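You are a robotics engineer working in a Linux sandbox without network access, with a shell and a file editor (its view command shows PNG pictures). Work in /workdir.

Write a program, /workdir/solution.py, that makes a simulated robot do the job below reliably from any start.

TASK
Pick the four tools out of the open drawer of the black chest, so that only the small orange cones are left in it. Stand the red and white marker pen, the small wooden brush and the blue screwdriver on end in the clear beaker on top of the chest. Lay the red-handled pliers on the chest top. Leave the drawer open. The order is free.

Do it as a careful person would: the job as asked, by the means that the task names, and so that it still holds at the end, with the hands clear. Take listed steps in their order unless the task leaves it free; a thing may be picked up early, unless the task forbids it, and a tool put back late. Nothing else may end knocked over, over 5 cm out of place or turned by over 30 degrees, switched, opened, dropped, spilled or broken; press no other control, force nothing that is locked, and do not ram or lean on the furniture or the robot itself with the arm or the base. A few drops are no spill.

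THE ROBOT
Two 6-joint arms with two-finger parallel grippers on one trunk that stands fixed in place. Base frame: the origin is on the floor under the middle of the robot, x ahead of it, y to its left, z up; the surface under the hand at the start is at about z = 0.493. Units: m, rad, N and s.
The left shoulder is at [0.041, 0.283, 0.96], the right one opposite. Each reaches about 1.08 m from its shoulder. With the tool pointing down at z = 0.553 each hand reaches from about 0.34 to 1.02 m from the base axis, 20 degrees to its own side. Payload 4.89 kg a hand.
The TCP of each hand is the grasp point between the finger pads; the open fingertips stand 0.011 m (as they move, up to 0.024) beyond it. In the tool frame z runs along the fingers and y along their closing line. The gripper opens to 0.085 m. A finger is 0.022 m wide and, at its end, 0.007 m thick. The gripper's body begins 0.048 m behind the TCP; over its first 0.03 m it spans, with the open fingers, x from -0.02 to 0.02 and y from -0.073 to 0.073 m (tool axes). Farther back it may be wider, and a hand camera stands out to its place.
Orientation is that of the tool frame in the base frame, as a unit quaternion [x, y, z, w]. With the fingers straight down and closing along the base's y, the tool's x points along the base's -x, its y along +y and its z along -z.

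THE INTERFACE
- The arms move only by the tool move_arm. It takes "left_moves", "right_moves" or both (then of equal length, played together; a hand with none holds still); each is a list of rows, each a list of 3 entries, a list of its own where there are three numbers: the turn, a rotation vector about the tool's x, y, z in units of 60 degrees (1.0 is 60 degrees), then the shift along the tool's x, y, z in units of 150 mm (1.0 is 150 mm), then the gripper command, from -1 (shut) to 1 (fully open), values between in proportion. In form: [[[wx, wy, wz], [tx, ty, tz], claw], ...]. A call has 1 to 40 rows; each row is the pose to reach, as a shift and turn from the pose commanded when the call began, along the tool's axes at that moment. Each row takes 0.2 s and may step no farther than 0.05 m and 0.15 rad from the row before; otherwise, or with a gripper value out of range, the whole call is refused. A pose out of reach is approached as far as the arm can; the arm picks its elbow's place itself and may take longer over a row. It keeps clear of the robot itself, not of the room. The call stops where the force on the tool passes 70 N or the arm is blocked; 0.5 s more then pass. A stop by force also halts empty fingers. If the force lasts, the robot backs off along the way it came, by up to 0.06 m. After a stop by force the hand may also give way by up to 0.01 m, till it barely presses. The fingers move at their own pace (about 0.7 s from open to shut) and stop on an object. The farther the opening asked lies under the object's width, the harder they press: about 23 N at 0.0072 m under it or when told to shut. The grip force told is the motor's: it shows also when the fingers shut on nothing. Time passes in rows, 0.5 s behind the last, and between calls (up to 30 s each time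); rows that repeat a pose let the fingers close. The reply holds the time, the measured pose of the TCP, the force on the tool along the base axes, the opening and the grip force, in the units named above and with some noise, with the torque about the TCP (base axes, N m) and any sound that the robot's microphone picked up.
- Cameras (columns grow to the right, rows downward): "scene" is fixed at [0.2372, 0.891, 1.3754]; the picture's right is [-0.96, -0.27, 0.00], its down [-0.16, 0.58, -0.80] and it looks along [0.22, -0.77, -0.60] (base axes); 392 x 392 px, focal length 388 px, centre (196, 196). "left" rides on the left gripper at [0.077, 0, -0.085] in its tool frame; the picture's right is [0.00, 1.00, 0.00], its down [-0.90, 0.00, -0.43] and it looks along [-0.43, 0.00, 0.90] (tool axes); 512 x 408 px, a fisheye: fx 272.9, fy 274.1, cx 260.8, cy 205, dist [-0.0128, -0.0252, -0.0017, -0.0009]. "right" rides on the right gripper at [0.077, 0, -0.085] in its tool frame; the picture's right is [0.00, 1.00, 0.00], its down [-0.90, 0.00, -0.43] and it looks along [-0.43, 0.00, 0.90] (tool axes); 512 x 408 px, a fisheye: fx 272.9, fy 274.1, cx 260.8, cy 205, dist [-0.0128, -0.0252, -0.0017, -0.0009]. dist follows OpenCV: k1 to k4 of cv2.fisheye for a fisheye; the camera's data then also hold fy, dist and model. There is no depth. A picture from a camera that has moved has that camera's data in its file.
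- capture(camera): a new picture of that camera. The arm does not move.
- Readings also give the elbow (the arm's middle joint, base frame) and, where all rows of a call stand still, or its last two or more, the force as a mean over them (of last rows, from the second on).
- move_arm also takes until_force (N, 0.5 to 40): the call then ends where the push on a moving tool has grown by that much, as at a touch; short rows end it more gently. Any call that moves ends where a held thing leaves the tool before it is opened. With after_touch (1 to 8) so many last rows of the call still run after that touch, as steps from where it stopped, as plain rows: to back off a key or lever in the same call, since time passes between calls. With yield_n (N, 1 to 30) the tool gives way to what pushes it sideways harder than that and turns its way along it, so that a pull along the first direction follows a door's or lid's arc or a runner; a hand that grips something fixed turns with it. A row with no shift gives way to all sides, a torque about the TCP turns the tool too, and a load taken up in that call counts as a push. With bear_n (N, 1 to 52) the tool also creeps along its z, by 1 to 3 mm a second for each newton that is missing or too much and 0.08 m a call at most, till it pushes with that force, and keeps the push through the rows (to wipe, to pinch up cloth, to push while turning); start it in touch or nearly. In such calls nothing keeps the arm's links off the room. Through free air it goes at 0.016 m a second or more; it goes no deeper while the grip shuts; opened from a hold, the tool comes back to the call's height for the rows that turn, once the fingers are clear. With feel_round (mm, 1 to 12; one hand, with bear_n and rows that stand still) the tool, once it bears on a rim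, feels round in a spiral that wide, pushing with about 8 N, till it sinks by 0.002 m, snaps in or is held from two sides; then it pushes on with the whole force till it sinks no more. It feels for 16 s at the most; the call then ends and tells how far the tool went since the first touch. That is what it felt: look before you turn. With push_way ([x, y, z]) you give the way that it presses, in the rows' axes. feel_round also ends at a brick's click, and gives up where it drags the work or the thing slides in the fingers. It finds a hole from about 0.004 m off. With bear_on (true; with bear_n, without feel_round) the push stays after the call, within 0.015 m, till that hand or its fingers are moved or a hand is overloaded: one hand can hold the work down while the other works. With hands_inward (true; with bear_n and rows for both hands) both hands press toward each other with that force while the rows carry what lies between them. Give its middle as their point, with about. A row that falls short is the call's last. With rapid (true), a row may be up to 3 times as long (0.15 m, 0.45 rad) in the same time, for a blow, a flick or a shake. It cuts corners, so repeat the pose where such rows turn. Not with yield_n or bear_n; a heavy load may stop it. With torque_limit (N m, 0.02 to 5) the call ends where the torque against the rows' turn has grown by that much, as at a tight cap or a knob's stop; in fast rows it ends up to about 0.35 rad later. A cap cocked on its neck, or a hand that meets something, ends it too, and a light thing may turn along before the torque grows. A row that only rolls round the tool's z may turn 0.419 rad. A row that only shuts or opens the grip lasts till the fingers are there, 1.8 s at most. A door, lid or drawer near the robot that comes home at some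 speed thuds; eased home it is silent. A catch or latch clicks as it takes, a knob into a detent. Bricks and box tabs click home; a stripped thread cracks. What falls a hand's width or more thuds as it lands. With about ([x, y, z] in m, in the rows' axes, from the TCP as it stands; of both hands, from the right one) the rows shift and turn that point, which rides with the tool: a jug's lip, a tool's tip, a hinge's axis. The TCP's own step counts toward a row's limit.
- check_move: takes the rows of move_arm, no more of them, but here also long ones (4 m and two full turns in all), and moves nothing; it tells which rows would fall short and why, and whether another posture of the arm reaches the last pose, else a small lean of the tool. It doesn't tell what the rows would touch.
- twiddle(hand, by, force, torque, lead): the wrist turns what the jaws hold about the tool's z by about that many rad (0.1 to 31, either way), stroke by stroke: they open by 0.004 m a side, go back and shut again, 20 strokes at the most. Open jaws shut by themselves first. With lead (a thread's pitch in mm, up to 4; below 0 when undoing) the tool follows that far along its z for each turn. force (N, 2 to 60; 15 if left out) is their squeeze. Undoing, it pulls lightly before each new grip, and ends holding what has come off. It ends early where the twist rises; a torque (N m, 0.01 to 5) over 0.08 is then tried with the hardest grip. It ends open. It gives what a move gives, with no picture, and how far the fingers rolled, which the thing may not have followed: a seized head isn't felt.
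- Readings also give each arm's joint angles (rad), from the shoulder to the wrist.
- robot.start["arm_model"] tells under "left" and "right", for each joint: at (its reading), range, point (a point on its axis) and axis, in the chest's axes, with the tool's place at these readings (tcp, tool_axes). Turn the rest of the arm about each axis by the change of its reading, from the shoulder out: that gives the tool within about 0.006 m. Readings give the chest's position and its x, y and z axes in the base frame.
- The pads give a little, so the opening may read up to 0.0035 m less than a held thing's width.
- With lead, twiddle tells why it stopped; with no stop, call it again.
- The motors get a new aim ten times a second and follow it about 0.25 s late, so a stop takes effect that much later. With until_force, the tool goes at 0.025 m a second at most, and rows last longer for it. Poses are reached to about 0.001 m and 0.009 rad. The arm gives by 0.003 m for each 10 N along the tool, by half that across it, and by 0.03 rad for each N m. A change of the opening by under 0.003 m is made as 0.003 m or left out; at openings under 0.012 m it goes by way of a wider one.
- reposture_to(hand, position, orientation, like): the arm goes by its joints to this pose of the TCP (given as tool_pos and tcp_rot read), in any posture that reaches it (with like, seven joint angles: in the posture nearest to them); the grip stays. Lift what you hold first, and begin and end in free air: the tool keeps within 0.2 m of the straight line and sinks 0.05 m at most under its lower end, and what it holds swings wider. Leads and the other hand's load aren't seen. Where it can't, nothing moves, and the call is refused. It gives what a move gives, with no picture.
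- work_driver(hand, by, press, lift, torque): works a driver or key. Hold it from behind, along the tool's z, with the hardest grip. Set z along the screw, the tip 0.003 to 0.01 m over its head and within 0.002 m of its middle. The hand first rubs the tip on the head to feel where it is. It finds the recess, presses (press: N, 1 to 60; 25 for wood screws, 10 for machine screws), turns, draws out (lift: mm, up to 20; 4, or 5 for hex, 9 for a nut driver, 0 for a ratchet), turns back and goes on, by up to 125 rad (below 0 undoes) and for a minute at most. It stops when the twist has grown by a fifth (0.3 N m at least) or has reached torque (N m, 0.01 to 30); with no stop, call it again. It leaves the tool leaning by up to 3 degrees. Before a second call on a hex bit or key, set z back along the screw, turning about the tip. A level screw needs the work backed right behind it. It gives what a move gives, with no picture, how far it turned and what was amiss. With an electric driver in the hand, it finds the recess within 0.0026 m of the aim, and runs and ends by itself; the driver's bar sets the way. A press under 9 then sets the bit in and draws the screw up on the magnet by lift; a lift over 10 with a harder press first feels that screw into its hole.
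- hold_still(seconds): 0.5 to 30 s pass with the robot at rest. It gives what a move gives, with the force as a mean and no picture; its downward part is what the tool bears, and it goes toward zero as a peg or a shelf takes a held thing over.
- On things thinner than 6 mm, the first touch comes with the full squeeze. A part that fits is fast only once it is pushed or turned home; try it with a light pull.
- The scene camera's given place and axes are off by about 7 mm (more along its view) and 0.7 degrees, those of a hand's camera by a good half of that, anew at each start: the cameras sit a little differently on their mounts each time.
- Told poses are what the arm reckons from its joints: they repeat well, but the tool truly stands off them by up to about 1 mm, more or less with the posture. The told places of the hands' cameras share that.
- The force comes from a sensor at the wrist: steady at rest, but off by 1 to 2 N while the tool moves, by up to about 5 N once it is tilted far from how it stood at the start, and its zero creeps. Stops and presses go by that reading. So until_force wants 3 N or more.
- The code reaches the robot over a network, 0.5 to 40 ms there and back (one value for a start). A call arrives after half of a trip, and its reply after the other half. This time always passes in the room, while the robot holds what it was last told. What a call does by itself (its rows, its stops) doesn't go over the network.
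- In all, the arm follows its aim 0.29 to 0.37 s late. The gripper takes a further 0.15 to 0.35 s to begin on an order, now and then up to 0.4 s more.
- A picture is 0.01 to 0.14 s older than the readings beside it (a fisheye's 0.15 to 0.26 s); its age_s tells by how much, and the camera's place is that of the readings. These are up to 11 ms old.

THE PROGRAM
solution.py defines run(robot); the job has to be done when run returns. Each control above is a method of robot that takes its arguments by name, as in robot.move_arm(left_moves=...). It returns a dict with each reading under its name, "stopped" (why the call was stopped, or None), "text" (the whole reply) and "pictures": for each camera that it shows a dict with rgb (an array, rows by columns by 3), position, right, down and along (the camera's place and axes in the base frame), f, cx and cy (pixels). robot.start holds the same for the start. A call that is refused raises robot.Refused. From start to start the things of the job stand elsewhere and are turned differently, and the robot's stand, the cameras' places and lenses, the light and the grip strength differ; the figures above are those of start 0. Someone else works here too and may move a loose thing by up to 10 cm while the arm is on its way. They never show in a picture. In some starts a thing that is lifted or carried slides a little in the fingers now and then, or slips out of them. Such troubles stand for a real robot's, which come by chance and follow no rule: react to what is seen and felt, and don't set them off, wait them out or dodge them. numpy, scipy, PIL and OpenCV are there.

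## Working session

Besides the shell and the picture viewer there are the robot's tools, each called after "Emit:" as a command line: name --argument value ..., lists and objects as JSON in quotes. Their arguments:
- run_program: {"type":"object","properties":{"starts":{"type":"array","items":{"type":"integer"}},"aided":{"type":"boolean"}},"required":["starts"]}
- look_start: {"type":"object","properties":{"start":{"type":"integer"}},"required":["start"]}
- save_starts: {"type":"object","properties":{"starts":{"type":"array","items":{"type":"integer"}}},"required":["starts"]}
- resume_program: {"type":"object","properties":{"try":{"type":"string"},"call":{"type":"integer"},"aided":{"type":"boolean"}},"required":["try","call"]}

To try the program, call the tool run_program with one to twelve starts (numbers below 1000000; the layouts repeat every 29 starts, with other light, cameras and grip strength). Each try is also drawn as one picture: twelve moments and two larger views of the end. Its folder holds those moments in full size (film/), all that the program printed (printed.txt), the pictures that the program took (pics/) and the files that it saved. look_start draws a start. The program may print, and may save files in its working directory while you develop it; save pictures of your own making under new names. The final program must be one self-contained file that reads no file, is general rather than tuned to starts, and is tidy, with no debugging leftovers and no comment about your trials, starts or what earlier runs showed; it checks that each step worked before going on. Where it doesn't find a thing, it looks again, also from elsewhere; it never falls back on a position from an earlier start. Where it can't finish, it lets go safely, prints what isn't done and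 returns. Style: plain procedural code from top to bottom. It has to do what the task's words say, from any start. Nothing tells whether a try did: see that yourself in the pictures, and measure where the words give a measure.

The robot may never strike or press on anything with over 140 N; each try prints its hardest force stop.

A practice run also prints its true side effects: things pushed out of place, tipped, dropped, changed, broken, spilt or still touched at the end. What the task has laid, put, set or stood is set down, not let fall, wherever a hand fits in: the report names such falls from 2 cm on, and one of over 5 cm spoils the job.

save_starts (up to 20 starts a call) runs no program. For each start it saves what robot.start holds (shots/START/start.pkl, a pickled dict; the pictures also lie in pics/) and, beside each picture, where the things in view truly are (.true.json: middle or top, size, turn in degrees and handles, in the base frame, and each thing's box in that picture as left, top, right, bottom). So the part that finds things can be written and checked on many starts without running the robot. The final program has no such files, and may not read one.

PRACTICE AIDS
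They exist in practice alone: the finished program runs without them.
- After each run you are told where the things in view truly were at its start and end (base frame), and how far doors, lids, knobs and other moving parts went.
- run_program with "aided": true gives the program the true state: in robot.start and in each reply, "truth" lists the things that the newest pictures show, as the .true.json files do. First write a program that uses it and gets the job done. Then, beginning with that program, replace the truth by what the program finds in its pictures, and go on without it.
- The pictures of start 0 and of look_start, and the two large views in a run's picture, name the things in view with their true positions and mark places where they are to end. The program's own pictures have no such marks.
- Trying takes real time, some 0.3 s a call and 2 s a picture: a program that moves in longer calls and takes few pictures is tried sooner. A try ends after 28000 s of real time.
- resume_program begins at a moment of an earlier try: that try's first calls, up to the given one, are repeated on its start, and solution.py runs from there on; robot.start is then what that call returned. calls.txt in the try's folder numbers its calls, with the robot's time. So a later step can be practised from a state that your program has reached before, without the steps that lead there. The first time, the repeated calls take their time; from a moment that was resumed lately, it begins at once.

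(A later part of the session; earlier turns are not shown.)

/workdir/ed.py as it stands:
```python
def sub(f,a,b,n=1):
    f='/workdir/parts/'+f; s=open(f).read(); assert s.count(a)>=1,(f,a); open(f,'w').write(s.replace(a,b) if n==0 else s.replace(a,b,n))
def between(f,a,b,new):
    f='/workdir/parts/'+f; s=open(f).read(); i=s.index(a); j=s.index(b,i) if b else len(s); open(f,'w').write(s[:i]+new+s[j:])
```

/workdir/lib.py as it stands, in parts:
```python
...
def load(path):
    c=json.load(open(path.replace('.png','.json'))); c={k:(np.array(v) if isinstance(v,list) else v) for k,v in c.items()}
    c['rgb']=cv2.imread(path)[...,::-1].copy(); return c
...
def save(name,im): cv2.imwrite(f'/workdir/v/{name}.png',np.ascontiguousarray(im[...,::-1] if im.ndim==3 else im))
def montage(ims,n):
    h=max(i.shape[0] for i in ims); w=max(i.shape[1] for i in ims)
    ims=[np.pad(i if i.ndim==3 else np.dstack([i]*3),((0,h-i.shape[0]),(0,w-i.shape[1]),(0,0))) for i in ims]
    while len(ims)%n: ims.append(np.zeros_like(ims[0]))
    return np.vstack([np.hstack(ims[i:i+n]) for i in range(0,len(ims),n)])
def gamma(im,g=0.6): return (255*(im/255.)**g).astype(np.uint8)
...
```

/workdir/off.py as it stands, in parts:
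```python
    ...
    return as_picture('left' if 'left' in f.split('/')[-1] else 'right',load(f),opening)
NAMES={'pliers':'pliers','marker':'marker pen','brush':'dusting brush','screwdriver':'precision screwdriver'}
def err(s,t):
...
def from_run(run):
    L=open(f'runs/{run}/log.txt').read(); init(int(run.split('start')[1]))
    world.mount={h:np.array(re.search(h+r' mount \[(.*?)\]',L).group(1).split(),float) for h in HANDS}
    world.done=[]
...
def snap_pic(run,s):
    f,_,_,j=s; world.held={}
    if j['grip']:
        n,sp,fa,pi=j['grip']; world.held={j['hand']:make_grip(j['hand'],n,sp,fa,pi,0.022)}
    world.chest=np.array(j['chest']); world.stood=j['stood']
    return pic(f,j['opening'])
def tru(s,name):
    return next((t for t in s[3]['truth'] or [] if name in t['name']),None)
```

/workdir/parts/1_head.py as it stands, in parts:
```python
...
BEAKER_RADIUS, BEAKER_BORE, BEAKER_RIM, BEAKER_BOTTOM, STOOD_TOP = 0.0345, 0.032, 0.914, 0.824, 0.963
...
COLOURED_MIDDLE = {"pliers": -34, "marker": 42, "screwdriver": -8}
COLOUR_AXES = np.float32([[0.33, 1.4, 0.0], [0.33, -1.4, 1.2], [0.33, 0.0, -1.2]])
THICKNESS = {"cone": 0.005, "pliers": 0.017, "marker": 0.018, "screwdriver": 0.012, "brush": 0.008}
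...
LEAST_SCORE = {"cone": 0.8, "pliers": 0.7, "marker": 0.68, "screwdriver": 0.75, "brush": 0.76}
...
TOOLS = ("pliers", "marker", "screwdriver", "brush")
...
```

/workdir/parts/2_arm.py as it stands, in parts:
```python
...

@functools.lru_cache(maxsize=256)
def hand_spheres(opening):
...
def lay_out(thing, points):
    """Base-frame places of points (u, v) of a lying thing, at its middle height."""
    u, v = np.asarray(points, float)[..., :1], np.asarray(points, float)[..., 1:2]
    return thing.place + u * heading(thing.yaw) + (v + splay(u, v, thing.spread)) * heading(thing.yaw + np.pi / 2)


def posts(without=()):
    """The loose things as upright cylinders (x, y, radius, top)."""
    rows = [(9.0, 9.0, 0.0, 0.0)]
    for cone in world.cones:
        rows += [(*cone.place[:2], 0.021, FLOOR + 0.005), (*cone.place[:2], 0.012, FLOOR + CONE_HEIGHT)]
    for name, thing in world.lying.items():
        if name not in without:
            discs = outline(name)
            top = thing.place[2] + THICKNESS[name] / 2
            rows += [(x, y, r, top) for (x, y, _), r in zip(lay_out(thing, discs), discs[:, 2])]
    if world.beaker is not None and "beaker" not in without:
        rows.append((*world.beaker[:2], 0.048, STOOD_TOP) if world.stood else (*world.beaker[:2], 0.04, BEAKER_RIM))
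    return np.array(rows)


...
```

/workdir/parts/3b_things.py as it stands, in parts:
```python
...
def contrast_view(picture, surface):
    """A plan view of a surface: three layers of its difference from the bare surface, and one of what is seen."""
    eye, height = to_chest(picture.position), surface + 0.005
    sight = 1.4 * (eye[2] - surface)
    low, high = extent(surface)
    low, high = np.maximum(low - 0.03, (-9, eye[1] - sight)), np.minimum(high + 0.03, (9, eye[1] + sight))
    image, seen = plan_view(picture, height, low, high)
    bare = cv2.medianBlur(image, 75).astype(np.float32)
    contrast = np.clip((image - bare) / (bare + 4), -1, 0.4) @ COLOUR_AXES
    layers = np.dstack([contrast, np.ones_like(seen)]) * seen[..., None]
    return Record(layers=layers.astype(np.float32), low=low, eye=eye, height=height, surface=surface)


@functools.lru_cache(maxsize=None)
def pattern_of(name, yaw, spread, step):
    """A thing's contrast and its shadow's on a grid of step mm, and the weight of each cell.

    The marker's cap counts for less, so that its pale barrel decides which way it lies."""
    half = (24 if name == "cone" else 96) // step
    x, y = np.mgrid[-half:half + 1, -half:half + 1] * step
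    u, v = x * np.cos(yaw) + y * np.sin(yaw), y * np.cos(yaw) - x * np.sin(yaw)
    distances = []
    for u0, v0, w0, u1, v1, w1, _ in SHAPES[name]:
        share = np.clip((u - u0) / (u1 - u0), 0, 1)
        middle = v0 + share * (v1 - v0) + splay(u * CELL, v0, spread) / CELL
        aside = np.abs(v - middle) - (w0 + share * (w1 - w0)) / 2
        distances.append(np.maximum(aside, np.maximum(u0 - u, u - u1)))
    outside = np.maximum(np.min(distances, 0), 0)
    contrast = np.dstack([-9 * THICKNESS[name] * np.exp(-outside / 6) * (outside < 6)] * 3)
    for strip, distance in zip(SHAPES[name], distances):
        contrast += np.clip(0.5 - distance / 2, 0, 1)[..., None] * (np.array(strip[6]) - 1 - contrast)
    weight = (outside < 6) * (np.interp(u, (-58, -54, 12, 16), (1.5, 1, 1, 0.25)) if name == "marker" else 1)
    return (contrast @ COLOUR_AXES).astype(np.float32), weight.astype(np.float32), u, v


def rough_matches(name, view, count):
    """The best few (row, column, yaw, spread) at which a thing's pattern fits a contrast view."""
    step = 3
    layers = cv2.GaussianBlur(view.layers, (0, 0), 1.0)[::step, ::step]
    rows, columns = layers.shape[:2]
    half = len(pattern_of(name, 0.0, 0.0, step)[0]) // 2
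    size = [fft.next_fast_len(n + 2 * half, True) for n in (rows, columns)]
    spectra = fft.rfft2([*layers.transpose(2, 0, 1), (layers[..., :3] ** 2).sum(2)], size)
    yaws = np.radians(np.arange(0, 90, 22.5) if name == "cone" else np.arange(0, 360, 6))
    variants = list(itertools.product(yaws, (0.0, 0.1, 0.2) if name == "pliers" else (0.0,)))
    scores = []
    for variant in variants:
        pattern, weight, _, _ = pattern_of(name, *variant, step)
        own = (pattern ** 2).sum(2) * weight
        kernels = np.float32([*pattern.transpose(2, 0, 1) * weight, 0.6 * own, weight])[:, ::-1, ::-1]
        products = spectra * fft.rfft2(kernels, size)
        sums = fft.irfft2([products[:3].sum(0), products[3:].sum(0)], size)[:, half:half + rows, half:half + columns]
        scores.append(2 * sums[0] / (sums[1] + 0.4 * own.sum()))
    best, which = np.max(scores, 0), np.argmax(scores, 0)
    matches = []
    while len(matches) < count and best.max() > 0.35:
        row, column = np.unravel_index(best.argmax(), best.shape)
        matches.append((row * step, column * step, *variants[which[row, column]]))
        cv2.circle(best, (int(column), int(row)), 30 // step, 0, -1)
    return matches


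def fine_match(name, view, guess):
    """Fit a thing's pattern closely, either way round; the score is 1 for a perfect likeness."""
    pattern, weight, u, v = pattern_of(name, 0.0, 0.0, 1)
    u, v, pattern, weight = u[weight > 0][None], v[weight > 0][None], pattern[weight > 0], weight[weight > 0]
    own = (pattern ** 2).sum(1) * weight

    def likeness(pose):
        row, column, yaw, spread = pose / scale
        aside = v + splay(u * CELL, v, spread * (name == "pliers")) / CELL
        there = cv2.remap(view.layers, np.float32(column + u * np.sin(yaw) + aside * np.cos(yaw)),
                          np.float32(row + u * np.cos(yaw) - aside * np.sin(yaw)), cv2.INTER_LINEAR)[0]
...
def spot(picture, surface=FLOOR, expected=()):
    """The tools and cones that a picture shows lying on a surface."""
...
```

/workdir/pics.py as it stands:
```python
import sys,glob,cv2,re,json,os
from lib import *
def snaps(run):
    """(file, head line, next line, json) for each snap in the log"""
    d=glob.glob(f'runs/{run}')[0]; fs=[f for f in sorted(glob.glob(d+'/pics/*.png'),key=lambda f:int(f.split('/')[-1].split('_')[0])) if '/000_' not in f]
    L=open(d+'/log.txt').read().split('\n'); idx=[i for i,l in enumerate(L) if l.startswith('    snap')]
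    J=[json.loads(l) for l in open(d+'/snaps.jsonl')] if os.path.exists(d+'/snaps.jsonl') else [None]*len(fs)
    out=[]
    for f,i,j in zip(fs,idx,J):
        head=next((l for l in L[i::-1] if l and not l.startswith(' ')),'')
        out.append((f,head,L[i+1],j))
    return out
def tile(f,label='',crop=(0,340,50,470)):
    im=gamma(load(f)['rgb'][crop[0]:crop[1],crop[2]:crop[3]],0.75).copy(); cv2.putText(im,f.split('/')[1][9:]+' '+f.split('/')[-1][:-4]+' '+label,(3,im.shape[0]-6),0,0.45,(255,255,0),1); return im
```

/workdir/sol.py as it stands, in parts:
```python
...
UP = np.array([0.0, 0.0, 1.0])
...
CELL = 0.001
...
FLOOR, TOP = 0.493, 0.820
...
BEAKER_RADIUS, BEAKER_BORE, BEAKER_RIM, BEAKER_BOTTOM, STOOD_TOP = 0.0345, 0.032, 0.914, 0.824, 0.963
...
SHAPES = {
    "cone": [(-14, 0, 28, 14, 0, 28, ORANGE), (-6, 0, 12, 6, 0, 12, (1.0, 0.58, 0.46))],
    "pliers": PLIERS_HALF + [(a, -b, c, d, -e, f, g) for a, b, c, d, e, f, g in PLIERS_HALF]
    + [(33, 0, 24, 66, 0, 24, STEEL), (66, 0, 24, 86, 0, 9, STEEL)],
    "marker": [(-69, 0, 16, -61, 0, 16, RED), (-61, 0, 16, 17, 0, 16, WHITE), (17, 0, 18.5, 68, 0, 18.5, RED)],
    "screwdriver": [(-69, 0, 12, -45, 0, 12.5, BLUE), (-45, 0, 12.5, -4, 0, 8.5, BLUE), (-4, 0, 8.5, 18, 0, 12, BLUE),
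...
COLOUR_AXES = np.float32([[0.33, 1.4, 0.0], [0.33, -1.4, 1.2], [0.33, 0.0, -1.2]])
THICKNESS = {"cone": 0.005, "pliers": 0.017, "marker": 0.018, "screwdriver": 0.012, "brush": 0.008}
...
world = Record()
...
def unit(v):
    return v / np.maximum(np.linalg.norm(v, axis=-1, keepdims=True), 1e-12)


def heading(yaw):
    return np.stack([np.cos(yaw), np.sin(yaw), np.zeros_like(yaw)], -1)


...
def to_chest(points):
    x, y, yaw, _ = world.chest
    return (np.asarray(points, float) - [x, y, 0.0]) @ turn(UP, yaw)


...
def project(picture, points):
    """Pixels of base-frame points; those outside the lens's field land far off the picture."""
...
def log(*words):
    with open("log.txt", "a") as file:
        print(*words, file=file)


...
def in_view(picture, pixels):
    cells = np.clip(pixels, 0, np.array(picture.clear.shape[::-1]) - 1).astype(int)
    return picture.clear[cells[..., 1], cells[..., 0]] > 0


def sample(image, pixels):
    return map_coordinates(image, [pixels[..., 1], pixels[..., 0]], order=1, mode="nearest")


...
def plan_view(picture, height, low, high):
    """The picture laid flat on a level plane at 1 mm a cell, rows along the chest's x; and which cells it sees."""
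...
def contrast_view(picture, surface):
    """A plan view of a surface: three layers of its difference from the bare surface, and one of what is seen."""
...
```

```bash
cd /workdir && cat > v1.py <<'E'
from off import *
ims=[]
for run,names,ids in (('011_start44','pliers',(75,79,84)),('011_start38','pliers',None)):
    from_run(run); S=snaps(run); k=0
    for s in S:
        n=int(s[0].split('/')[-1].split('_')[0]); t=tru(s,names)
        if t is None or s[3]['grip']: continue
        if ids and n not in ids: continue
        if not ids and (t['yaw']>60 or k>2): continue
        k+=1
        p=snap_pic(run,s); c=to_chest(t['centre'])[:2]
        im,seen=plan_view(p,FLOOR+0.005,c-0.13,c+0.13)
        ims.append(cv2.resize(im[:260,:260],None,fx=1.5,fy=1.5))
save('a',montage(ims,3))
E
python3 v1.py
```

```text
(no output)
```

View /workdir/v/a.png

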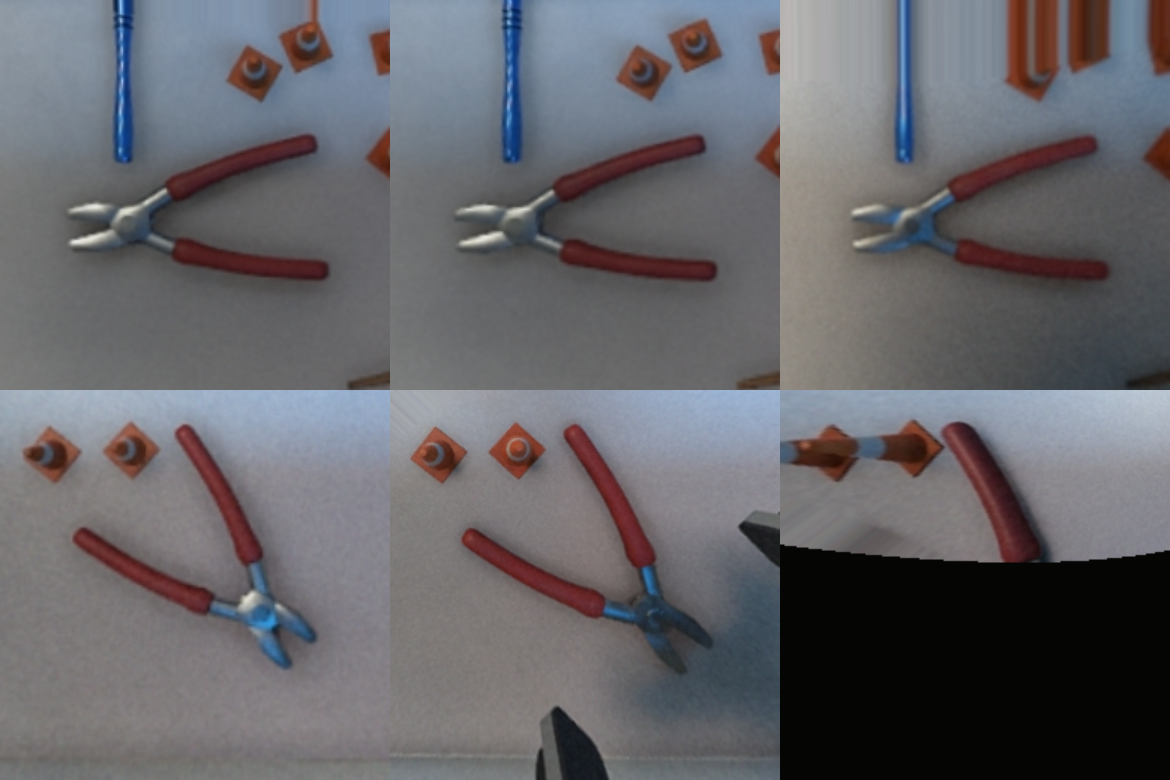

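```bash
cd /workdir && cat > v2.py <<'E'
from off import *
ims=[]; seen_=set()
for run in ('010_start56','010_start52','010_start31','010_start37','011_start38','011_start40','011_start41','011_start44'):
    from_run(run); S=snaps(run)
    for s in S:
        for nm in ('pliers','marker','brush','screwdriver'):
            t=tru(s,nm)
            if t is None or s[3]['grip'] or not (0.81<t['centre'][2]<0.86): continue
            p=snap_pic(run,s); px=project(p,t['centre']); d=np.linalg.norm(p.position-t['centre'])
            if not in_view(p,px) or d>0.45: continue
            key=(run,nm,d<0.28)
            if key in seen_: continue
            seen_.add(key); c=to_chest(t['centre'])[:2]
            im,seen=plan_view(p,TOP+0.005,c-0.11,c+0.11)
            im=im[:220,:220].copy(); cv2.putText(im,f"{run[-2:]} {s[0].split('/')[-1][:-4]} {nm[:3]} {d:.2f}",(2,214),0,0.4,(255,255,0),1)
            ims.append(im)
print(len(ims)); save('a',montage(ims[:25],5))
E
python3 v2.py
```

```text
19
```

View /workdir/v/a.png

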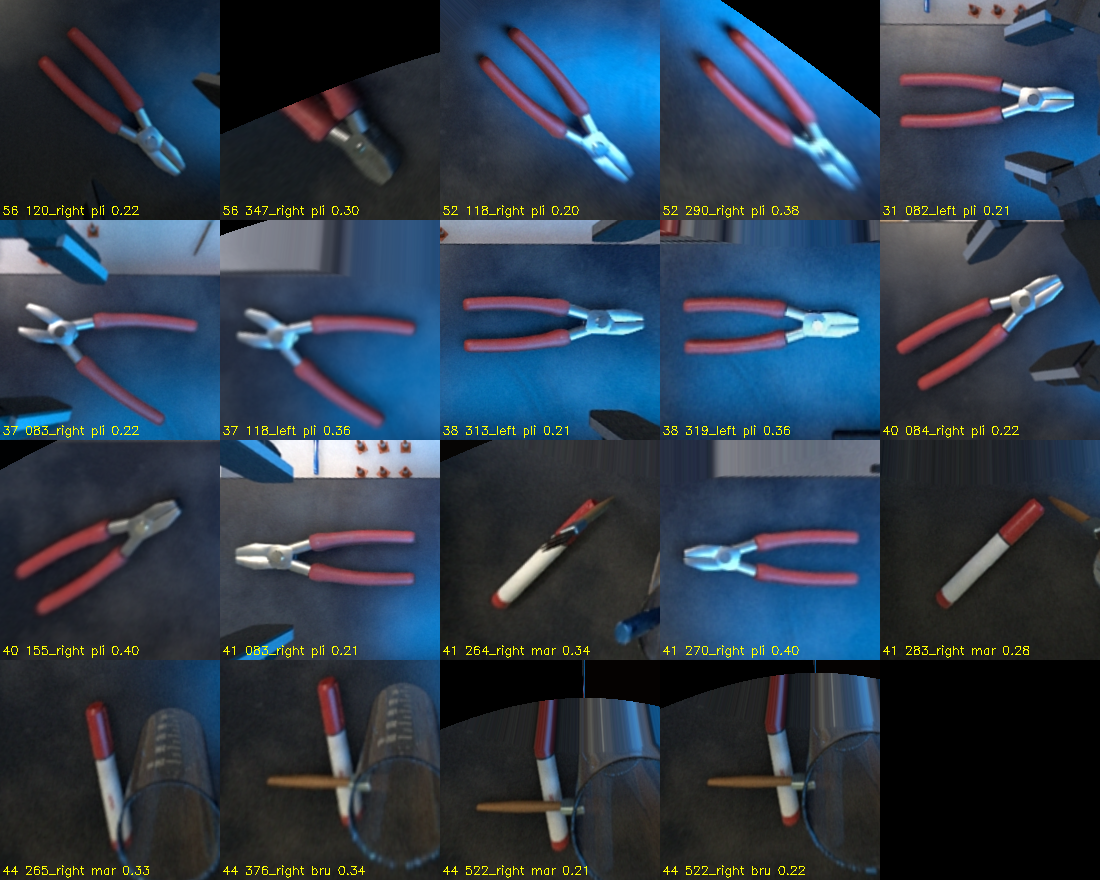

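```bash
cd /workdir && cat > v3.py <<'E'
from off import *
ims=[]
for run in ('010_start56','010_start52','010_start31','010_start37','011_start38','011_start40','011_start41','011_start44'):
    from_run(run); S=snaps(run); k=0; last=None
    for s in S:
        b=tru(s,'beaker')
        if b is None: continue
        inside=[nm for nm in ('marker','brush','screwdriver') for t in [tru(s,nm)] if t and t['centre'][2]>0.87 and np.hypot(*(np.array(t['centre'])-b['centre'])[:2])<0.04 and not (s[3]['grip'] and s[3]['grip'][0]==nm)]
        if not inside: continue
        p=snap_pic(run,s); c=np.array(b['centre'])+0.02*UP; px=project(p,c); d=np.linalg.norm(p.position-c)
        if d>0.45 or d<0.16 or not (60<px[0]<450 and 20<px[1]<330): continue
        key=(tuple(inside),d<0.25)
        if key==last: continue
        last=key
        r=int(0.10/d*273); im=cv2.warpAffine(p.rgb,np.float32([[110/r,0,110-px[0]*110/r],[0,110/r,110-px[1]*110/r]]),(220,220))
        cv2.putText(im,f"{run[-2:]} {s[0].split('/')[-1][:-4]} {''.join(n[0] for n in inside)} {d:.2f}",(2,214),0,0.4,(255,255,0),1)
        ims.append(im)
print(len(ims)); save('a',montage(ims[:25],5))
E
python3 v3.py
```

```text
24
```

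View /workdir/v/a.png

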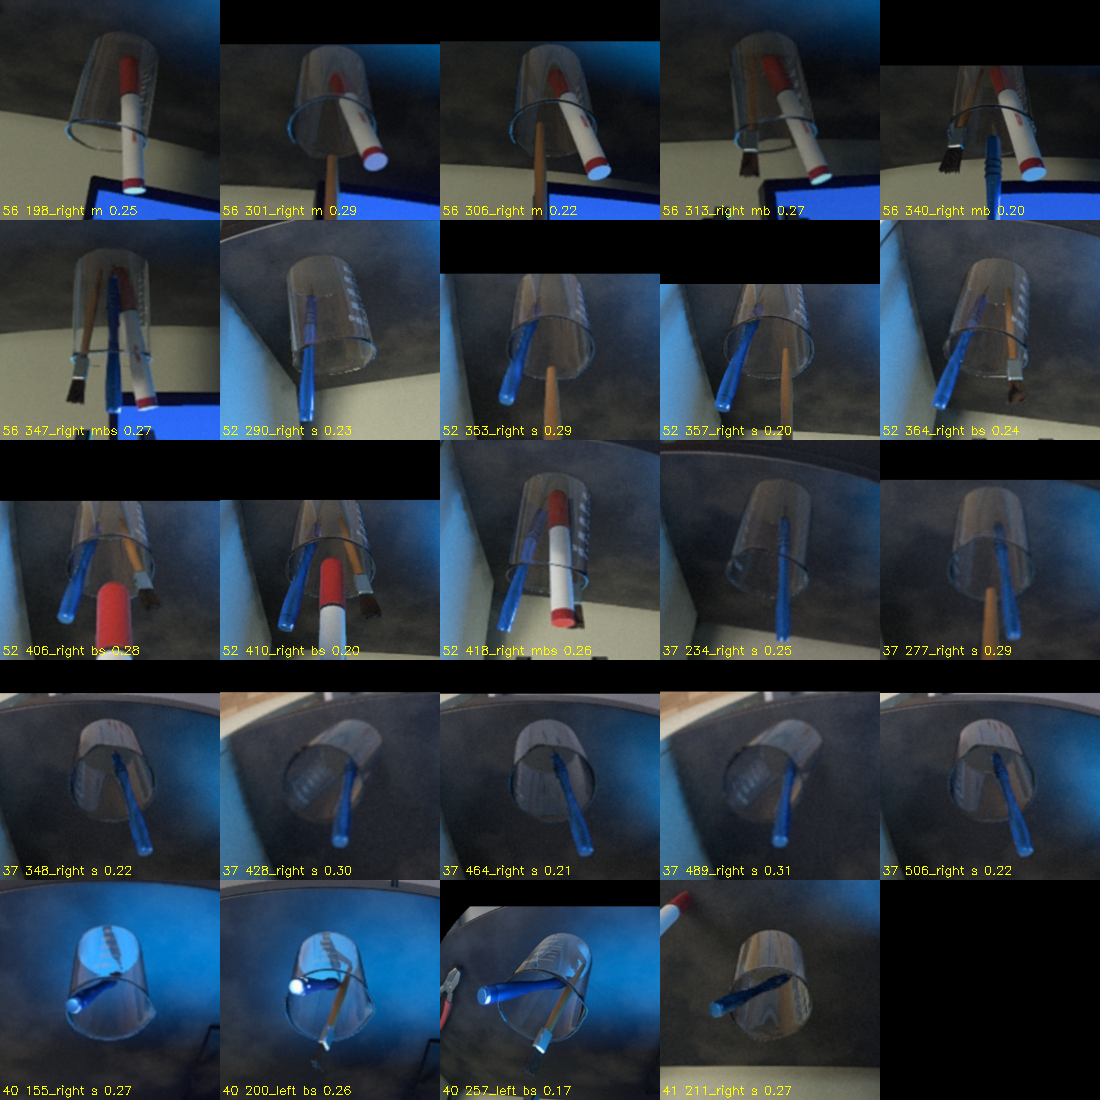

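```bash
cd /workdir && cp -r parts parts_bak2 && cat ed.py && cat > s1.py <<'E'
from off import *
import pickle
DARK=0.2
def spot_standing(picture, name):
    """How much the picture looks like this tool standing in the beaker, and the side toward which it leans."""
    u, width, colour = [np.concatenate(values) for values in zip(*[
        (np.linspace(u0 + 2, u1 - 2, count), np.linspace(w0, w1, count), [colour] * count)
        for u0, _, w0, u1, _, w1, colour in SHAPES[name] for count in [round((u1 - u0) / 7)]])]
    model = (colour - DARK) @ COLOUR_AXES
    image = cv2.GaussianBlur(picture.rgb.astype(np.float32), (0, 0), 0.7) @ COLOUR_AXES
    grid = np.arange(-0.028, 0.029, 0.004)
    feet = np.array([(x, y, BEAKER_BOTTOM) for x in grid for y in grid if np.hypot(x, y) < 0.029])
    sides = np.radians(np.arange(0, 360, 5))
    feet, sides, signs = [np.array(values) for values in zip(*itertools.product(feet, sides, (1, -1)))]
    way = unit((BEAKER_BORE - THICKNESS[name] / 2) * heading(sides) + BEAKER_RIM * UP - feet)[:, None]
    points = (world.beaker * [1, 1, 0] + feet)[:, None] + way * (u.max() + signs[:, None] * u)[..., None] / 1000
    across = unit(np.cross(way, points - picture.position)) * (width[:, None] / 2000 + 0.003)
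    pixels = project(picture, [points, points + across, points - across]).astype(np.float32)
    middle, left, right = [cv2.remap(image, at, None, cv2.INTER_LINEAR) for at in pixels]
    seen=in_view(picture, pixels[0])[..., None]
    scores=[]
    for flank in (left,right):
        contrast = (middle - flank) * seen
        contrast = contrast/ np.maximum(np.sqrt((contrast ** 2).sum((1, 2))), WL * np.linalg.norm(model))[:,None,None]
        scores.append((contrast * model).sum((1, 2)) / np.linalg.norm(model))
    scores=np.min(scores,0)
    return scores.max(), sides[scores.argmax()]
WL=float(sys.argv[1])
rows=[]
for run in ('010_start56','010_start52','010_start31','010_start37','011_start38','011_start40','011_start41','011_start44'):
    from_run(run); S=snaps(run)
    for s in S:
        b=tru(s,'beaker')
        if b is None or s[3]['grip']: continue
        inside=[nm for nm in ('marker','brush','screwdriver') for t in [tru(s,nm)] if t and t['centre'][2]>0.86 and np.hypot(*(np.array(t['centre'])-b['centre'])[:2])<0.04]
        p=snap_pic(run,s); c=np.array(b['centre'])+0.02*UP; px=project(p,c); d=np.linalg.norm(p.position-c)
        if d>0.34 or d<0.19 or not (100<px[0]<410 and 50<px[1]<300): continue
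        world.beaker=np.array([*b['centre'][:2],BEAKER_RIM])
        t0=time.time()
        rows.append((run[-2:],s[0].split('/')[-1][:-4],d,np.degrees(np.arcsin((p.position-c)[2]/d)),[(nm in inside,spot_standing(p,nm)[0]) for nm in ('marker','brush','screwdriver')]))
print(time.time()-t0)
for i,nm in enumerate(('marker','brush','screwdriver')):
    print(nm,'pos',' '.join(f'{r[4][i][1]:.2f}({r[0]}_{r[1][:3]},{r[3]:.0f})' for r in sorted(rows,key=lambda r:r[4][i][1]) if r[4][i][0]))
    print(nm,'neg',' '.join(f'{r[4][i][1]:.2f}({r[0]}_{r[1][:3]},{r[3]:.0f})' for r in [r for r in sorted(rows,key=lambda r:-r[4][i][1]) if not r[4][i][0]][:6]))
E
python3 s1.py 80
```

```text
def sub(f,a,b,n=1):
    f='/workdir/parts/'+f; s=open(f).read(); assert s.count(a)>=1,(f,a); open(f,'w').write(s.replace(a,b) if n==0 else s.replace(a,b,n))
def between(f,a,b,new):
    f='/workdir/parts/'+f; s=open(f).read(); i=s.index(a); j=s.index(b,i) if b else len(s); open(f,'w').write(s[:i]+new+s[j:])
1.6480457782745361
marker pos 0.47(56_347,16) 0.65(56_313,29) 0.84(56_198,26) 0.89(52_418,26)
marker neg 0.50(52_364,39) 0.48(52_009,75) 0.44(40_200,59) 0.41(37_464,64) 0.38(40_203,52) 0.37(37_506,64)
brush pos 0.50(40_239,60) 0.51(40_200,59) 0.52(56_347,16) 0.52(40_203,52) 0.57(56_313,29) 0.65(52_364,39) 0.68(52_418,26)
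brush neg 0.72(37_464,64) 0.71(41_289,60) 0.68(56_198,26) 0.58(38_139,60) 0.56(38_195,71) 0.55(38_009,59)
screwdriver pos 0.19(41_280,32) 0.28(41_289,60) 0.32(56_347,16) 0.35(41_286,37) 0.35(41_264,60) 0.38(41_214,52) 0.40(41_211,60) 0.40(40_203,52) 0.41(41_267,53) 0.60(40_158,53) 0.61(40_155,50) 0.65(40_200,59) 0.69(37_464,64) 0.73(37_506,64) 0.75(37_348,64) 0.75(52_418,26) 0.77(40_239,60) 0.81(37_428,63) 0.82(52_364,39) 0.82(52_290,31) 0.84(37_489,63) 0.84(37_329,63) 0.87(37_234,37)
screwdriver neg 0.76(40_009,58) 0.40(41_009,59) 0.37(41_160,53) 0.35(41_157,60) 0.34(44_434,46) 0.33(44_455,52)
```

```bash
cd /workdir && python3 - <<'E'
s=open('s1.py').read()
i=s.index('DARK=0.2'); j=s.index('WL=float')
s=s[:i]+'''TINTS={"marker":(20,66,(0.95,0.05)),"screwdriver":(-66,20,(-0.7,-0.7)),"brush":(-45,22,(0.35,0.45))}
def spot_standing(picture, name):
    first,last,tint=TINTS[name]; tint=np.array(tint)
    image = np.log(cv2.GaussianBlur(picture.rgb.astype(np.float32), (0, 0), 0.8) + WL)
    chroma = image[..., :2] - image[..., 1:]
    along = chroma @ unit(tint); aside = chroma @ unit(tint[::-1]*[1,-1])
    likeness = np.float32(np.clip((along - AS*np.abs(aside))/np.linalg.norm(tint), 0, 1.3))
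    u=np.linspace(first,last,12)
    grid = np.arange(-0.028, 0.029, 0.004)
    feet = np.array([(x, y, BEAKER_BOTTOM) for x in grid for y in grid if np.hypot(x, y) < 0.029])
    sides = np.radians(np.arange(0, 360, 5))
    feet, sides, signs = [np.array(values) for values in zip(*itertools.product(feet, sides, (1, -1)))]
    way = unit((BEAKER_BORE - THICKNESS[name] / 2) * heading(sides) + BEAKER_RIM * UP - feet)[:, None]
    points = (world.beaker * [1, 1, 0] + feet)[:, None] + way * (68 + signs[:, None] * u)[..., None] / 1000
    across = unit(np.cross(way, points - picture.position)) * (THICKNESS[name] / 2 + 0.004)
    pixels = project(picture, [points, points + across, points - across]).astype(np.float32)
    middle, left, right = [cv2.remap(likeness, at, None, cv2.INTER_LINEAR) for at in pixels]
    scores=np.minimum((middle-np.maximum(left,right))*in_view(picture, pixels[0]),0.5).mean(1)
    return scores.max(), sides[scores.argmax()]
AS=float(sys.argv[2])
'''+s[j:]
open('s1.py','w').write(s)
E
python3 s1.py 10 1.0; python3 s1.py 10 1.5
```

```text
0.6550261974334717
marker pos 0.30(56_347,16) 0.47(52_418,26) 0.50(56_198,26) 0.50(56_313,29)
marker neg 0.17(44_434,46) 0.14(44_455,52) 0.12(40_203,52) 0.11(40_200,59) 0.11(37_009,76) 0.10(44_379,51)
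brush pos 0.04(52_418,26) 0.21(40_239,60) 0.34(40_203,52) 0.41(40_200,59) 0.44(56_313,29) 0.46(52_364,39) 0.49(56_347,16)
brush neg 0.35(41_211,60) 0.35(41_264,60) 0.34(41_157,60) 0.33(41_009,59) 0.33(41_289,60) 0.29(41_160,53)
screwdriver pos 0.03(41_280,32) 0.41(41_286,37) 0.43(40_155,50) 0.45(52_418,26) 0.46(40_203,52) 0.47(52_364,39) 0.48(52_290,31) 0.48(56_347,16) 0.50(37_234,37) 0.50(37_329,63) 0.50(37_348,64) 0.50(37_428,63) 0.50(37_464,64) 0.50(37_489,63) 0.50(37_506,64) 0.50(40_158,53) 0.50(40_200,59) 0.50(40_239,60) 0.50(41_211,60) 0.50(41_214,52) 0.50(41_264,60) 0.50(41_267,53) 0.50(41_289,60)
screwdriver neg 0.17(38_249,53) 0.17(38_142,53) 0.14(44_268,51) 0.14(41_157,60) 0.14(44_379,51) 0.13(38_192,60)
0.9714093208312988
marker pos 0.29(56_347,16) 0.47(52_418,26) 0.50(56_198,26) 0.50(56_313,29)
marker neg 0.17(44_434,46) 0.13(44_455,52) 0.10(44_379,51) 0.09(37_009,76) 0.08(44_268,51) 0.07(40_203,52)
brush pos 0.04(52_418,26) 0.19(40_239,60) 0.32(40_203,52) 0.40(40_200,59) 0.44(56_313,29) 0.45(52_364,39) 0.49(56_347,16)
brush neg 0.36(41_211,60) 0.35(41_264,60) 0.34(41_157,60) 0.34(41_009,59) 0.33(41_289,60) 0.28(41_160,53)
screwdriver pos 0.03(41_280,32) 0.40(41_286,37) 0.44(52_418,26) 0.46(40_155,50) 0.46(52_290,31) 0.46(56_347,16) 0.46(52_364,39) 0.49(40_203,52) 0.50(37_234,37) 0.50(37_329,63) 0.50(37_348,64) 0.50(37_428,63) 0.50(37_464,64) 0.50(37_489,63) 0.50(37_506,64) 0.50(40_158,53) 0.50(40_200,59) 0.50(40_239,60) 0.50(41_211,60) 0.50(41_214,52) 0.50(41_264,60) 0.50(41_267,53) 0.50(41_289,60)
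screwdriver neg 0.18(38_249,53) 0.17(38_142,53) 0.15(40_009,58) 0.15(38_192,60) 0.14(44_268,51) 0.14(38_246,60)
```

```bash
cd /workdir && sed -i 's/(-45,22,(0.35,0.45))/(-45,22,(0.42,0.45))/; s/(0.95,0.05)/(0.8,0.03)/; s/(-0.7,-0.7)/(-0.45,-0.55)/' s1.py && python3 s1.py 25 1.5; cat > v4.py <<'E'
from off import *
ims=[]
for f,c in (('011_start41/pics/211_right',None),('011_start41/pics/157_right',None),('011_start41/pics/280_right',None),('011_start40/pics/239_left',None)):
    g=glob.glob('runs/'+f.split('_right')[0].split('_left')[0]+'*.png')[0]; ims.append(gamma(load(g)['rgb'],0.75))
save('a',montage(ims,2))
E
python3 v4.py
```

```text
1.520205020904541
marker pos 0.25(56_347,16) 0.47(52_418,26) 0.50(56_198,26) 0.50(56_313,29)
marker neg 0.17(44_434,46) 0.13(44_455,52) 0.10(37_009,76) 0.10(44_379,51) 0.08(44_268,51) 0.07(52_009,75)
brush pos 0.03(52_418,26) 0.15(40_239,60) 0.27(40_203,52) 0.30(56_313,29) 0.36(40_200,59) 0.40(56_347,16) 0.43(52_364,39)
brush neg 0.26(41_264,60) 0.26(41_211,60) 0.24(41_009,59) 0.24(41_157,60) 0.24(41_289,60) 0.20(41_160,53)
screwdriver pos 0.03(41_280,32) 0.41(41_286,37) 0.46(40_155,50) 0.48(52_364,39) 0.48(40_203,52) 0.48(52_418,26) 0.48(56_347,16) 0.49(52_290,31) 0.50(37_234,37) 0.50(37_329,63) 0.50(37_348,64) 0.50(37_428,63) 0.50(37_464,64) 0.50(37_489,63) 0.50(37_506,64) 0.50(40_158,53) 0.50(40_200,59) 0.50(40_239,60) 0.50(41_211,60) 0.50(41_214,52) 0.50(41_264,60) 0.50(41_267,53) 0.50(41_289,60)
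screwdriver neg 0.18(38_249,53) 0.17(38_142,53) 0.17(41_157,60) 0.15(44_268,51) 0.15(38_192,60) 0.15(41_009,59)
```

View /workdir/v/a.png

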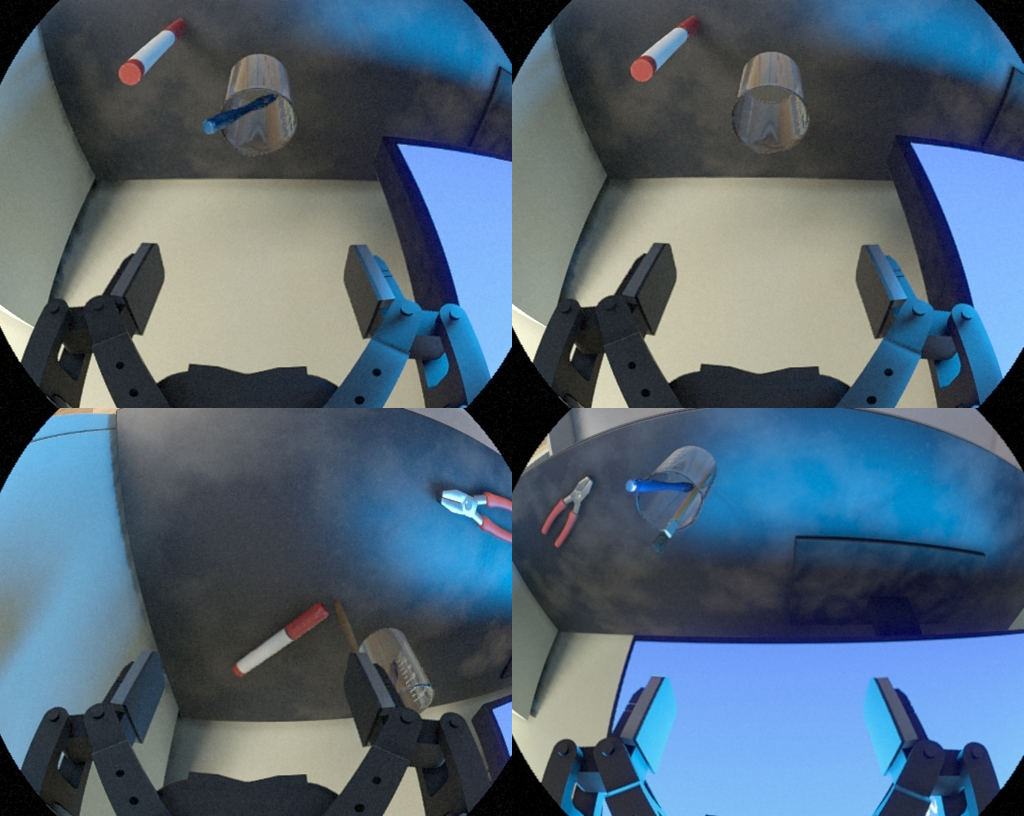

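```bash
cd /workdir && python3 - <<'E'
from ed import *
sub('1_head.py','''COLOUR_AXES =''','''DARK_TOP, WHITE_LEVEL = 0.2, 150  # the top's colour, and the pixel value of white in pictures of the top
# The stretch of each rod (u in mm) that shows through the beaker's wall, and its tint: log(R / G), log(G / B).
TINTS = {"marker": (20, 66, (0.95, 0.05)), "screwdriver": (-66, 20, (-0.7, -0.7)), "brush": (-45, 22, (0.38, 0.45))}
COLOUR_AXES =''')
sub('2_arm.py','''        rows.append((*world.beaker[:2], 0.048, STOOD_TOP) if world.stood else (*world.beaker[:2], 0.04, BEAKER_RIM))''',
'''        rows.append((*world.beaker[:2], 0.048, STOOD_TOP))''')
between('3b_things.py','    bare = cv2.medianBlur','@functools','''    bare = cv2.medianBlur(image, 75).astype(np.float32)
    if surface == FLOOR:
        contrast = np.clip((image - bare) / (bare + 4), -1, 0.4)
    else:
        covered = np.clip(np.linalg.norm(image - bare, axis=2, keepdims=True) / 30 - 0.4, 0, 1)
        contrast = covered * (np.minimum(image / WHITE_LEVEL, 1.2) - DARK_TOP)
    layers = np.dstack([contrast @ COLOUR_AXES, np.ones_like(seen)]) * seen[..., None]
    return Record(layers=layers.astype(np.float32), low=low, eye=eye, height=height, surface=surface)


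''')
sub('3b_things.py','def pattern_of(name, yaw, spread, step):','def pattern_of(name, surface, yaw, spread, step):')
sub('3b_things.py','''    contrast = np.dstack([-9 * THICKNESS[name] * np.exp(-outside / 6) * (outside < 6)] * 3)''',
'''    bare = 1.0 if surface == FLOOR else DARK_TOP
    contrast = np.dstack([-9 * bare * THICKNESS[name] * np.exp(-outside / 6) * (outside < 6)] * 3)''')
sub('3b_things.py','(np.array(strip[6]) - 1 - contrast)','(np.array(strip[6]) - bare - contrast)')
sub('3b_things.py','pattern_of(name, 0.0, 0.0, step)','pattern_of(name, view.surface, 0.0, 0.0, step)')
sub('3b_things.py','pattern_of(name, *variant, step)','pattern_of(name, view.surface, *variant, step)')
sub('3b_things.py','pattern_of(name, 0.0, 0.0, 1)','pattern_of(name, view.surface, 0.0, 0.0, 1)')
open('parts/3b_things.py','a').write('''

def spot_standing(picture, name):
    """How much a line of a rod's tint stands out in the beaker, and the side toward which it leans."""
    first, last, (red, yellow) = TINTS[name]
    image = np.log(cv2.GaussianBlur(picture.rgb.astype(np.float32), (0, 0), 0.8) + 10)
    tints = image[..., :2] - image[..., 1:]
    likeness = (tints @ [red, yellow] - 1.5 * np.abs(tints @ [yellow, -red])) / (red ** 2 + yellow ** 2)
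    grid = np.arange(-0.028, 0.029, 0.004)
    feet = [(x, y, BEAKER_BOTTOM) for x in grid for y in grid if np.hypot(x, y) < 0.029]
    feet, sides, ends = map(np.array, zip(*itertools.product(feet, np.radians(np.arange(0, 360, 5)), (1, -1))))
    ways = unit((BEAKER_BORE - THICKNESS[name] / 2) * heading(sides) + BEAKER_RIM * UP - feet)[:, None]
    lengths = (68 + np.outer(ends, np.linspace(first, last, 12))) / 1000
    points = world.beaker * [1, 1, 0] + feet[:, None] + ways * lengths[..., None]
    across = unit(np.cross(ways, points - picture.position)) * (THICKNESS[name] / 2 + 0.004)
    pixels = project(picture, [points, points + across, points - across])
    middle, left, right = sample(np.clip(likeness, 0, 1.3), pixels)
    scores = (np.minimum(middle - np.maximum(left, right), 0.5) * in_view(picture, pixels[0])).mean(1)
    return scores.max(), sides[scores.argmax()]
''')
E
cat > t8.py <<'E'
from off import *
# detector on the top: all pictures that see the top
for run in sys.argv[1:]:
    from_run(run); S=snaps(run); k=0
    for s in S:
        if s[3]['grip']: continue
        p=snap_pic(run,s); 
        if to_chest(p.position)[2]<0.95: continue
        on={nm:t for nm in TOOLS for t in [tru(s,nm)] if t and 0.81<t['centre'][2]<0.85 and in_view(p,project(p,t['centre'])) and np.linalg.norm(p.position-t['centre'])<0.45}
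        if not on: continue
        k+=1
        if k>7: break
        b=tru(s,'beaker'); world.beaker=None if b is None else np.array([*b['centre'][:2],BEAKER_RIM])
        old=dict(LEAST_SCORE); 
        for n in TOOLS: LEAST_SCORE[n]=0.5
        th=spot(p,TOP); LEAST_SCORE.update(old)
        print(run[-2:],s[0].split('/')[-1][:3],'true',[n[:3] for n in on],' '.join(f"{t.name[:3]}:{t.score:.2f}/{t.seen:.2f}/"+(f"{np.linalg.norm(t.place[:2]-on[t.name]['centre'][:2])*1000:.0f}mm" if t.name in on else 'FALSE') for t in th))
E
python3 t8.py 010_start56 010_start52 010_start37 011_start38 011_start40 011_start41 011_start44
```

```text
56 120 true ['pli'] pli:0.81/1.00/8mm bru:0.62/0.82/FALSE
56 313 true ['pli'] mar:0.73/0.91/FALSE
56 347 true ['pli'] 
52 118 true ['pli'] scr:0.74/0.96/FALSE pli:0.63/1.00/9mm
52 290 true ['pli'] scr:0.79/1.00/FALSE bru:0.66/1.00/FALSE mar:0.65/0.90/FALSE
52 364 true ['pli'] scr:0.79/1.00/FALSE pli:0.68/1.00/10mm bru:0.64/1.00/FALSE mar:0.62/1.00/FALSE
52 418 true ['pli'] scr:0.78/0.89/FALSE mar:0.75/1.00/FALSE bru:0.54/1.00/FALSE
37 083 true ['pli'] pli:0.67/1.00/18mm
37 118 true ['pli'] pli:0.71/1.00/21mm mar:0.64/0.81/FALSE scr:0.61/0.93/FALSE
37 126 true ['pli'] bru:0.61/1.00/FALSE scr:0.57/1.00/FALSE pli:0.56/1.00/19mm
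37 150 true ['pli'] pli:0.71/1.00/20mm
37 153 true ['pli'] mar:0.59/1.00/FALSE
37 329 true ['pli'] scr:0.79/1.00/FALSE bru:0.59/0.84/FALSE pli:0.54/1.00/4mm
37 344 true ['pli'] pli:0.70/1.00/21mm scr:0.64/0.93/FALSE
38 313 true ['pli'] pli:0.74/1.00/8mm mar:0.58/0.94/FALSE
38 319 true ['pli'] pli:0.74/1.00/7mm scr:0.58/0.92/FALSE bru:0.57/0.88/FALSE
38 330 true ['pli'] bru:0.75/1.00/FALSE mar:0.52/0.91/FALSE
38 337 true ['pli'] pli:0.74/1.00/7mm scr:0.63/1.00/FALSE
40 084 true ['pli'] pli:0.89/1.00/9mm bru:0.51/1.00/FALSE
40 155 true ['pli'] pli:0.93/1.00/7mm scr:0.65/1.00/FALSE bru:0.54/0.92/FALSE
40 158 true ['pli'] pli:0.93/1.00/7mm scr:0.58/1.00/FALSE
40 200 true ['pli'] pli:0.93/1.00/10mm scr:0.63/1.00/FALSE bru:0.62/0.88/FALSE
40 203 true ['pli'] pli:0.92/1.00/9mm scr:0.66/1.00/FALSE bru:0.58/1.00/FALSE
40 235 true ['pli'] pli:0.88/1.00/7mm scr:0.72/1.00/FALSE bru:0.64/0.90/FALSE
40 244 true ['pli'] pli:0.75/1.00/6mm scr:0.71/1.00/FALSE
41 083 true ['pli'] pli:0.84/1.00/7mm mar:0.70/0.83/FALSE
41 264 true ['mar'] mar:0.91/1.00/6mm bru:0.57/1.00/FALSE
41 267 true ['mar'] mar:0.95/1.00/6mm bru:0.60/1.00/FALSE
41 270 true ['pli', 'mar'] mar:0.95/1.00/5mm pli:0.79/1.00/7mm bru:0.67/1.00/FALSE scr:0.60/0.93/FALSE
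41 275 true ['pli'] mar:0.92/1.00/FALSE pli:0.88/1.00/6mm scr:0.85/1.00/FALSE bru:0.74/1.00/FALSE
41 280 true ['pli', 'mar'] mar:0.90/1.00/5mm bru:0.69/0.87/FALSE scr:0.58/0.81/FALSE
41 283 true ['mar'] mar:0.94/1.00/2mm bru:0.65/1.00/FALSE
44 265 true ['mar'] mar:0.84/1.00/3mm
44 268 true ['mar'] mar:0.87/1.00/5mm
44 376 true ['mar', 'bru'] mar:0.82/1.00/5mm bru:0.67/1.00/14mm
44 379 true ['mar', 'bru'] mar:0.87/1.00/6mm bru:0.69/1.00/14mm
44 413 true ['mar', 'bru'] mar:0.83/1.00/5mm bru:0.74/1.00/13mm scr:0.59/1.00/FALSE
44 434 true ['mar', 'bru'] mar:0.80/0.85/295mm bru:0.73/1.00/19mm
44 438 true ['mar', 'bru'] mar:0.64/1.00/8mm scr:0.52/1.00/FALSE
```

```bash
cd /workdir && cat > v5.py <<'E'
from off import *
ims=[]
for run,n in (('010_start52',118),('010_start52',364),('010_start37',329),('011_start38',330),('011_start41',275),('011_start40',235)):
    from_run(run); s=[s for s in snaps(run) if int(s[0].split('/')[-1].split('_')[0])==n][0]
    p=snap_pic(run,s); v=contrast_view(p,TOP)
    im,_=plan_view(p,v.height,v.low,v.low+np.array(v.layers.shape[:2])*CELL); im=im[:v.layers.shape[0],:v.layers.shape[1]].copy()
    c=np.clip(v.layers[...,:3]@np.linalg.inv(COLOUR_AXES)*150+30*v.layers[...,3:],0,255).astype(np.uint8)
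    for n_ in TOOLS: LEAST_SCORE[n_]=0.6
    for t in spot(p,TOP):
        P=(to_chest(lay_out(t,[(-.06,0),(.06,0)]))[:,:2]-v.low)/CELL
        cv2.line(im,*[(int(b),int(a)) for a,b in P],(0,255,0),1); cv2.putText(im,f'{t.name[:3]}{t.score:.2f}',(int(P[0,1]),int(P[0,0])),0,0.7,(255,255,0),2)
    ims+= [cv2.resize(x,None,fx=0.5,fy=0.5,interpolation=cv2.INTER_AREA) for x in (im,c)]
save('a',montage(ims,2))
E
python3 v5.py
```

```text
(no output)
```

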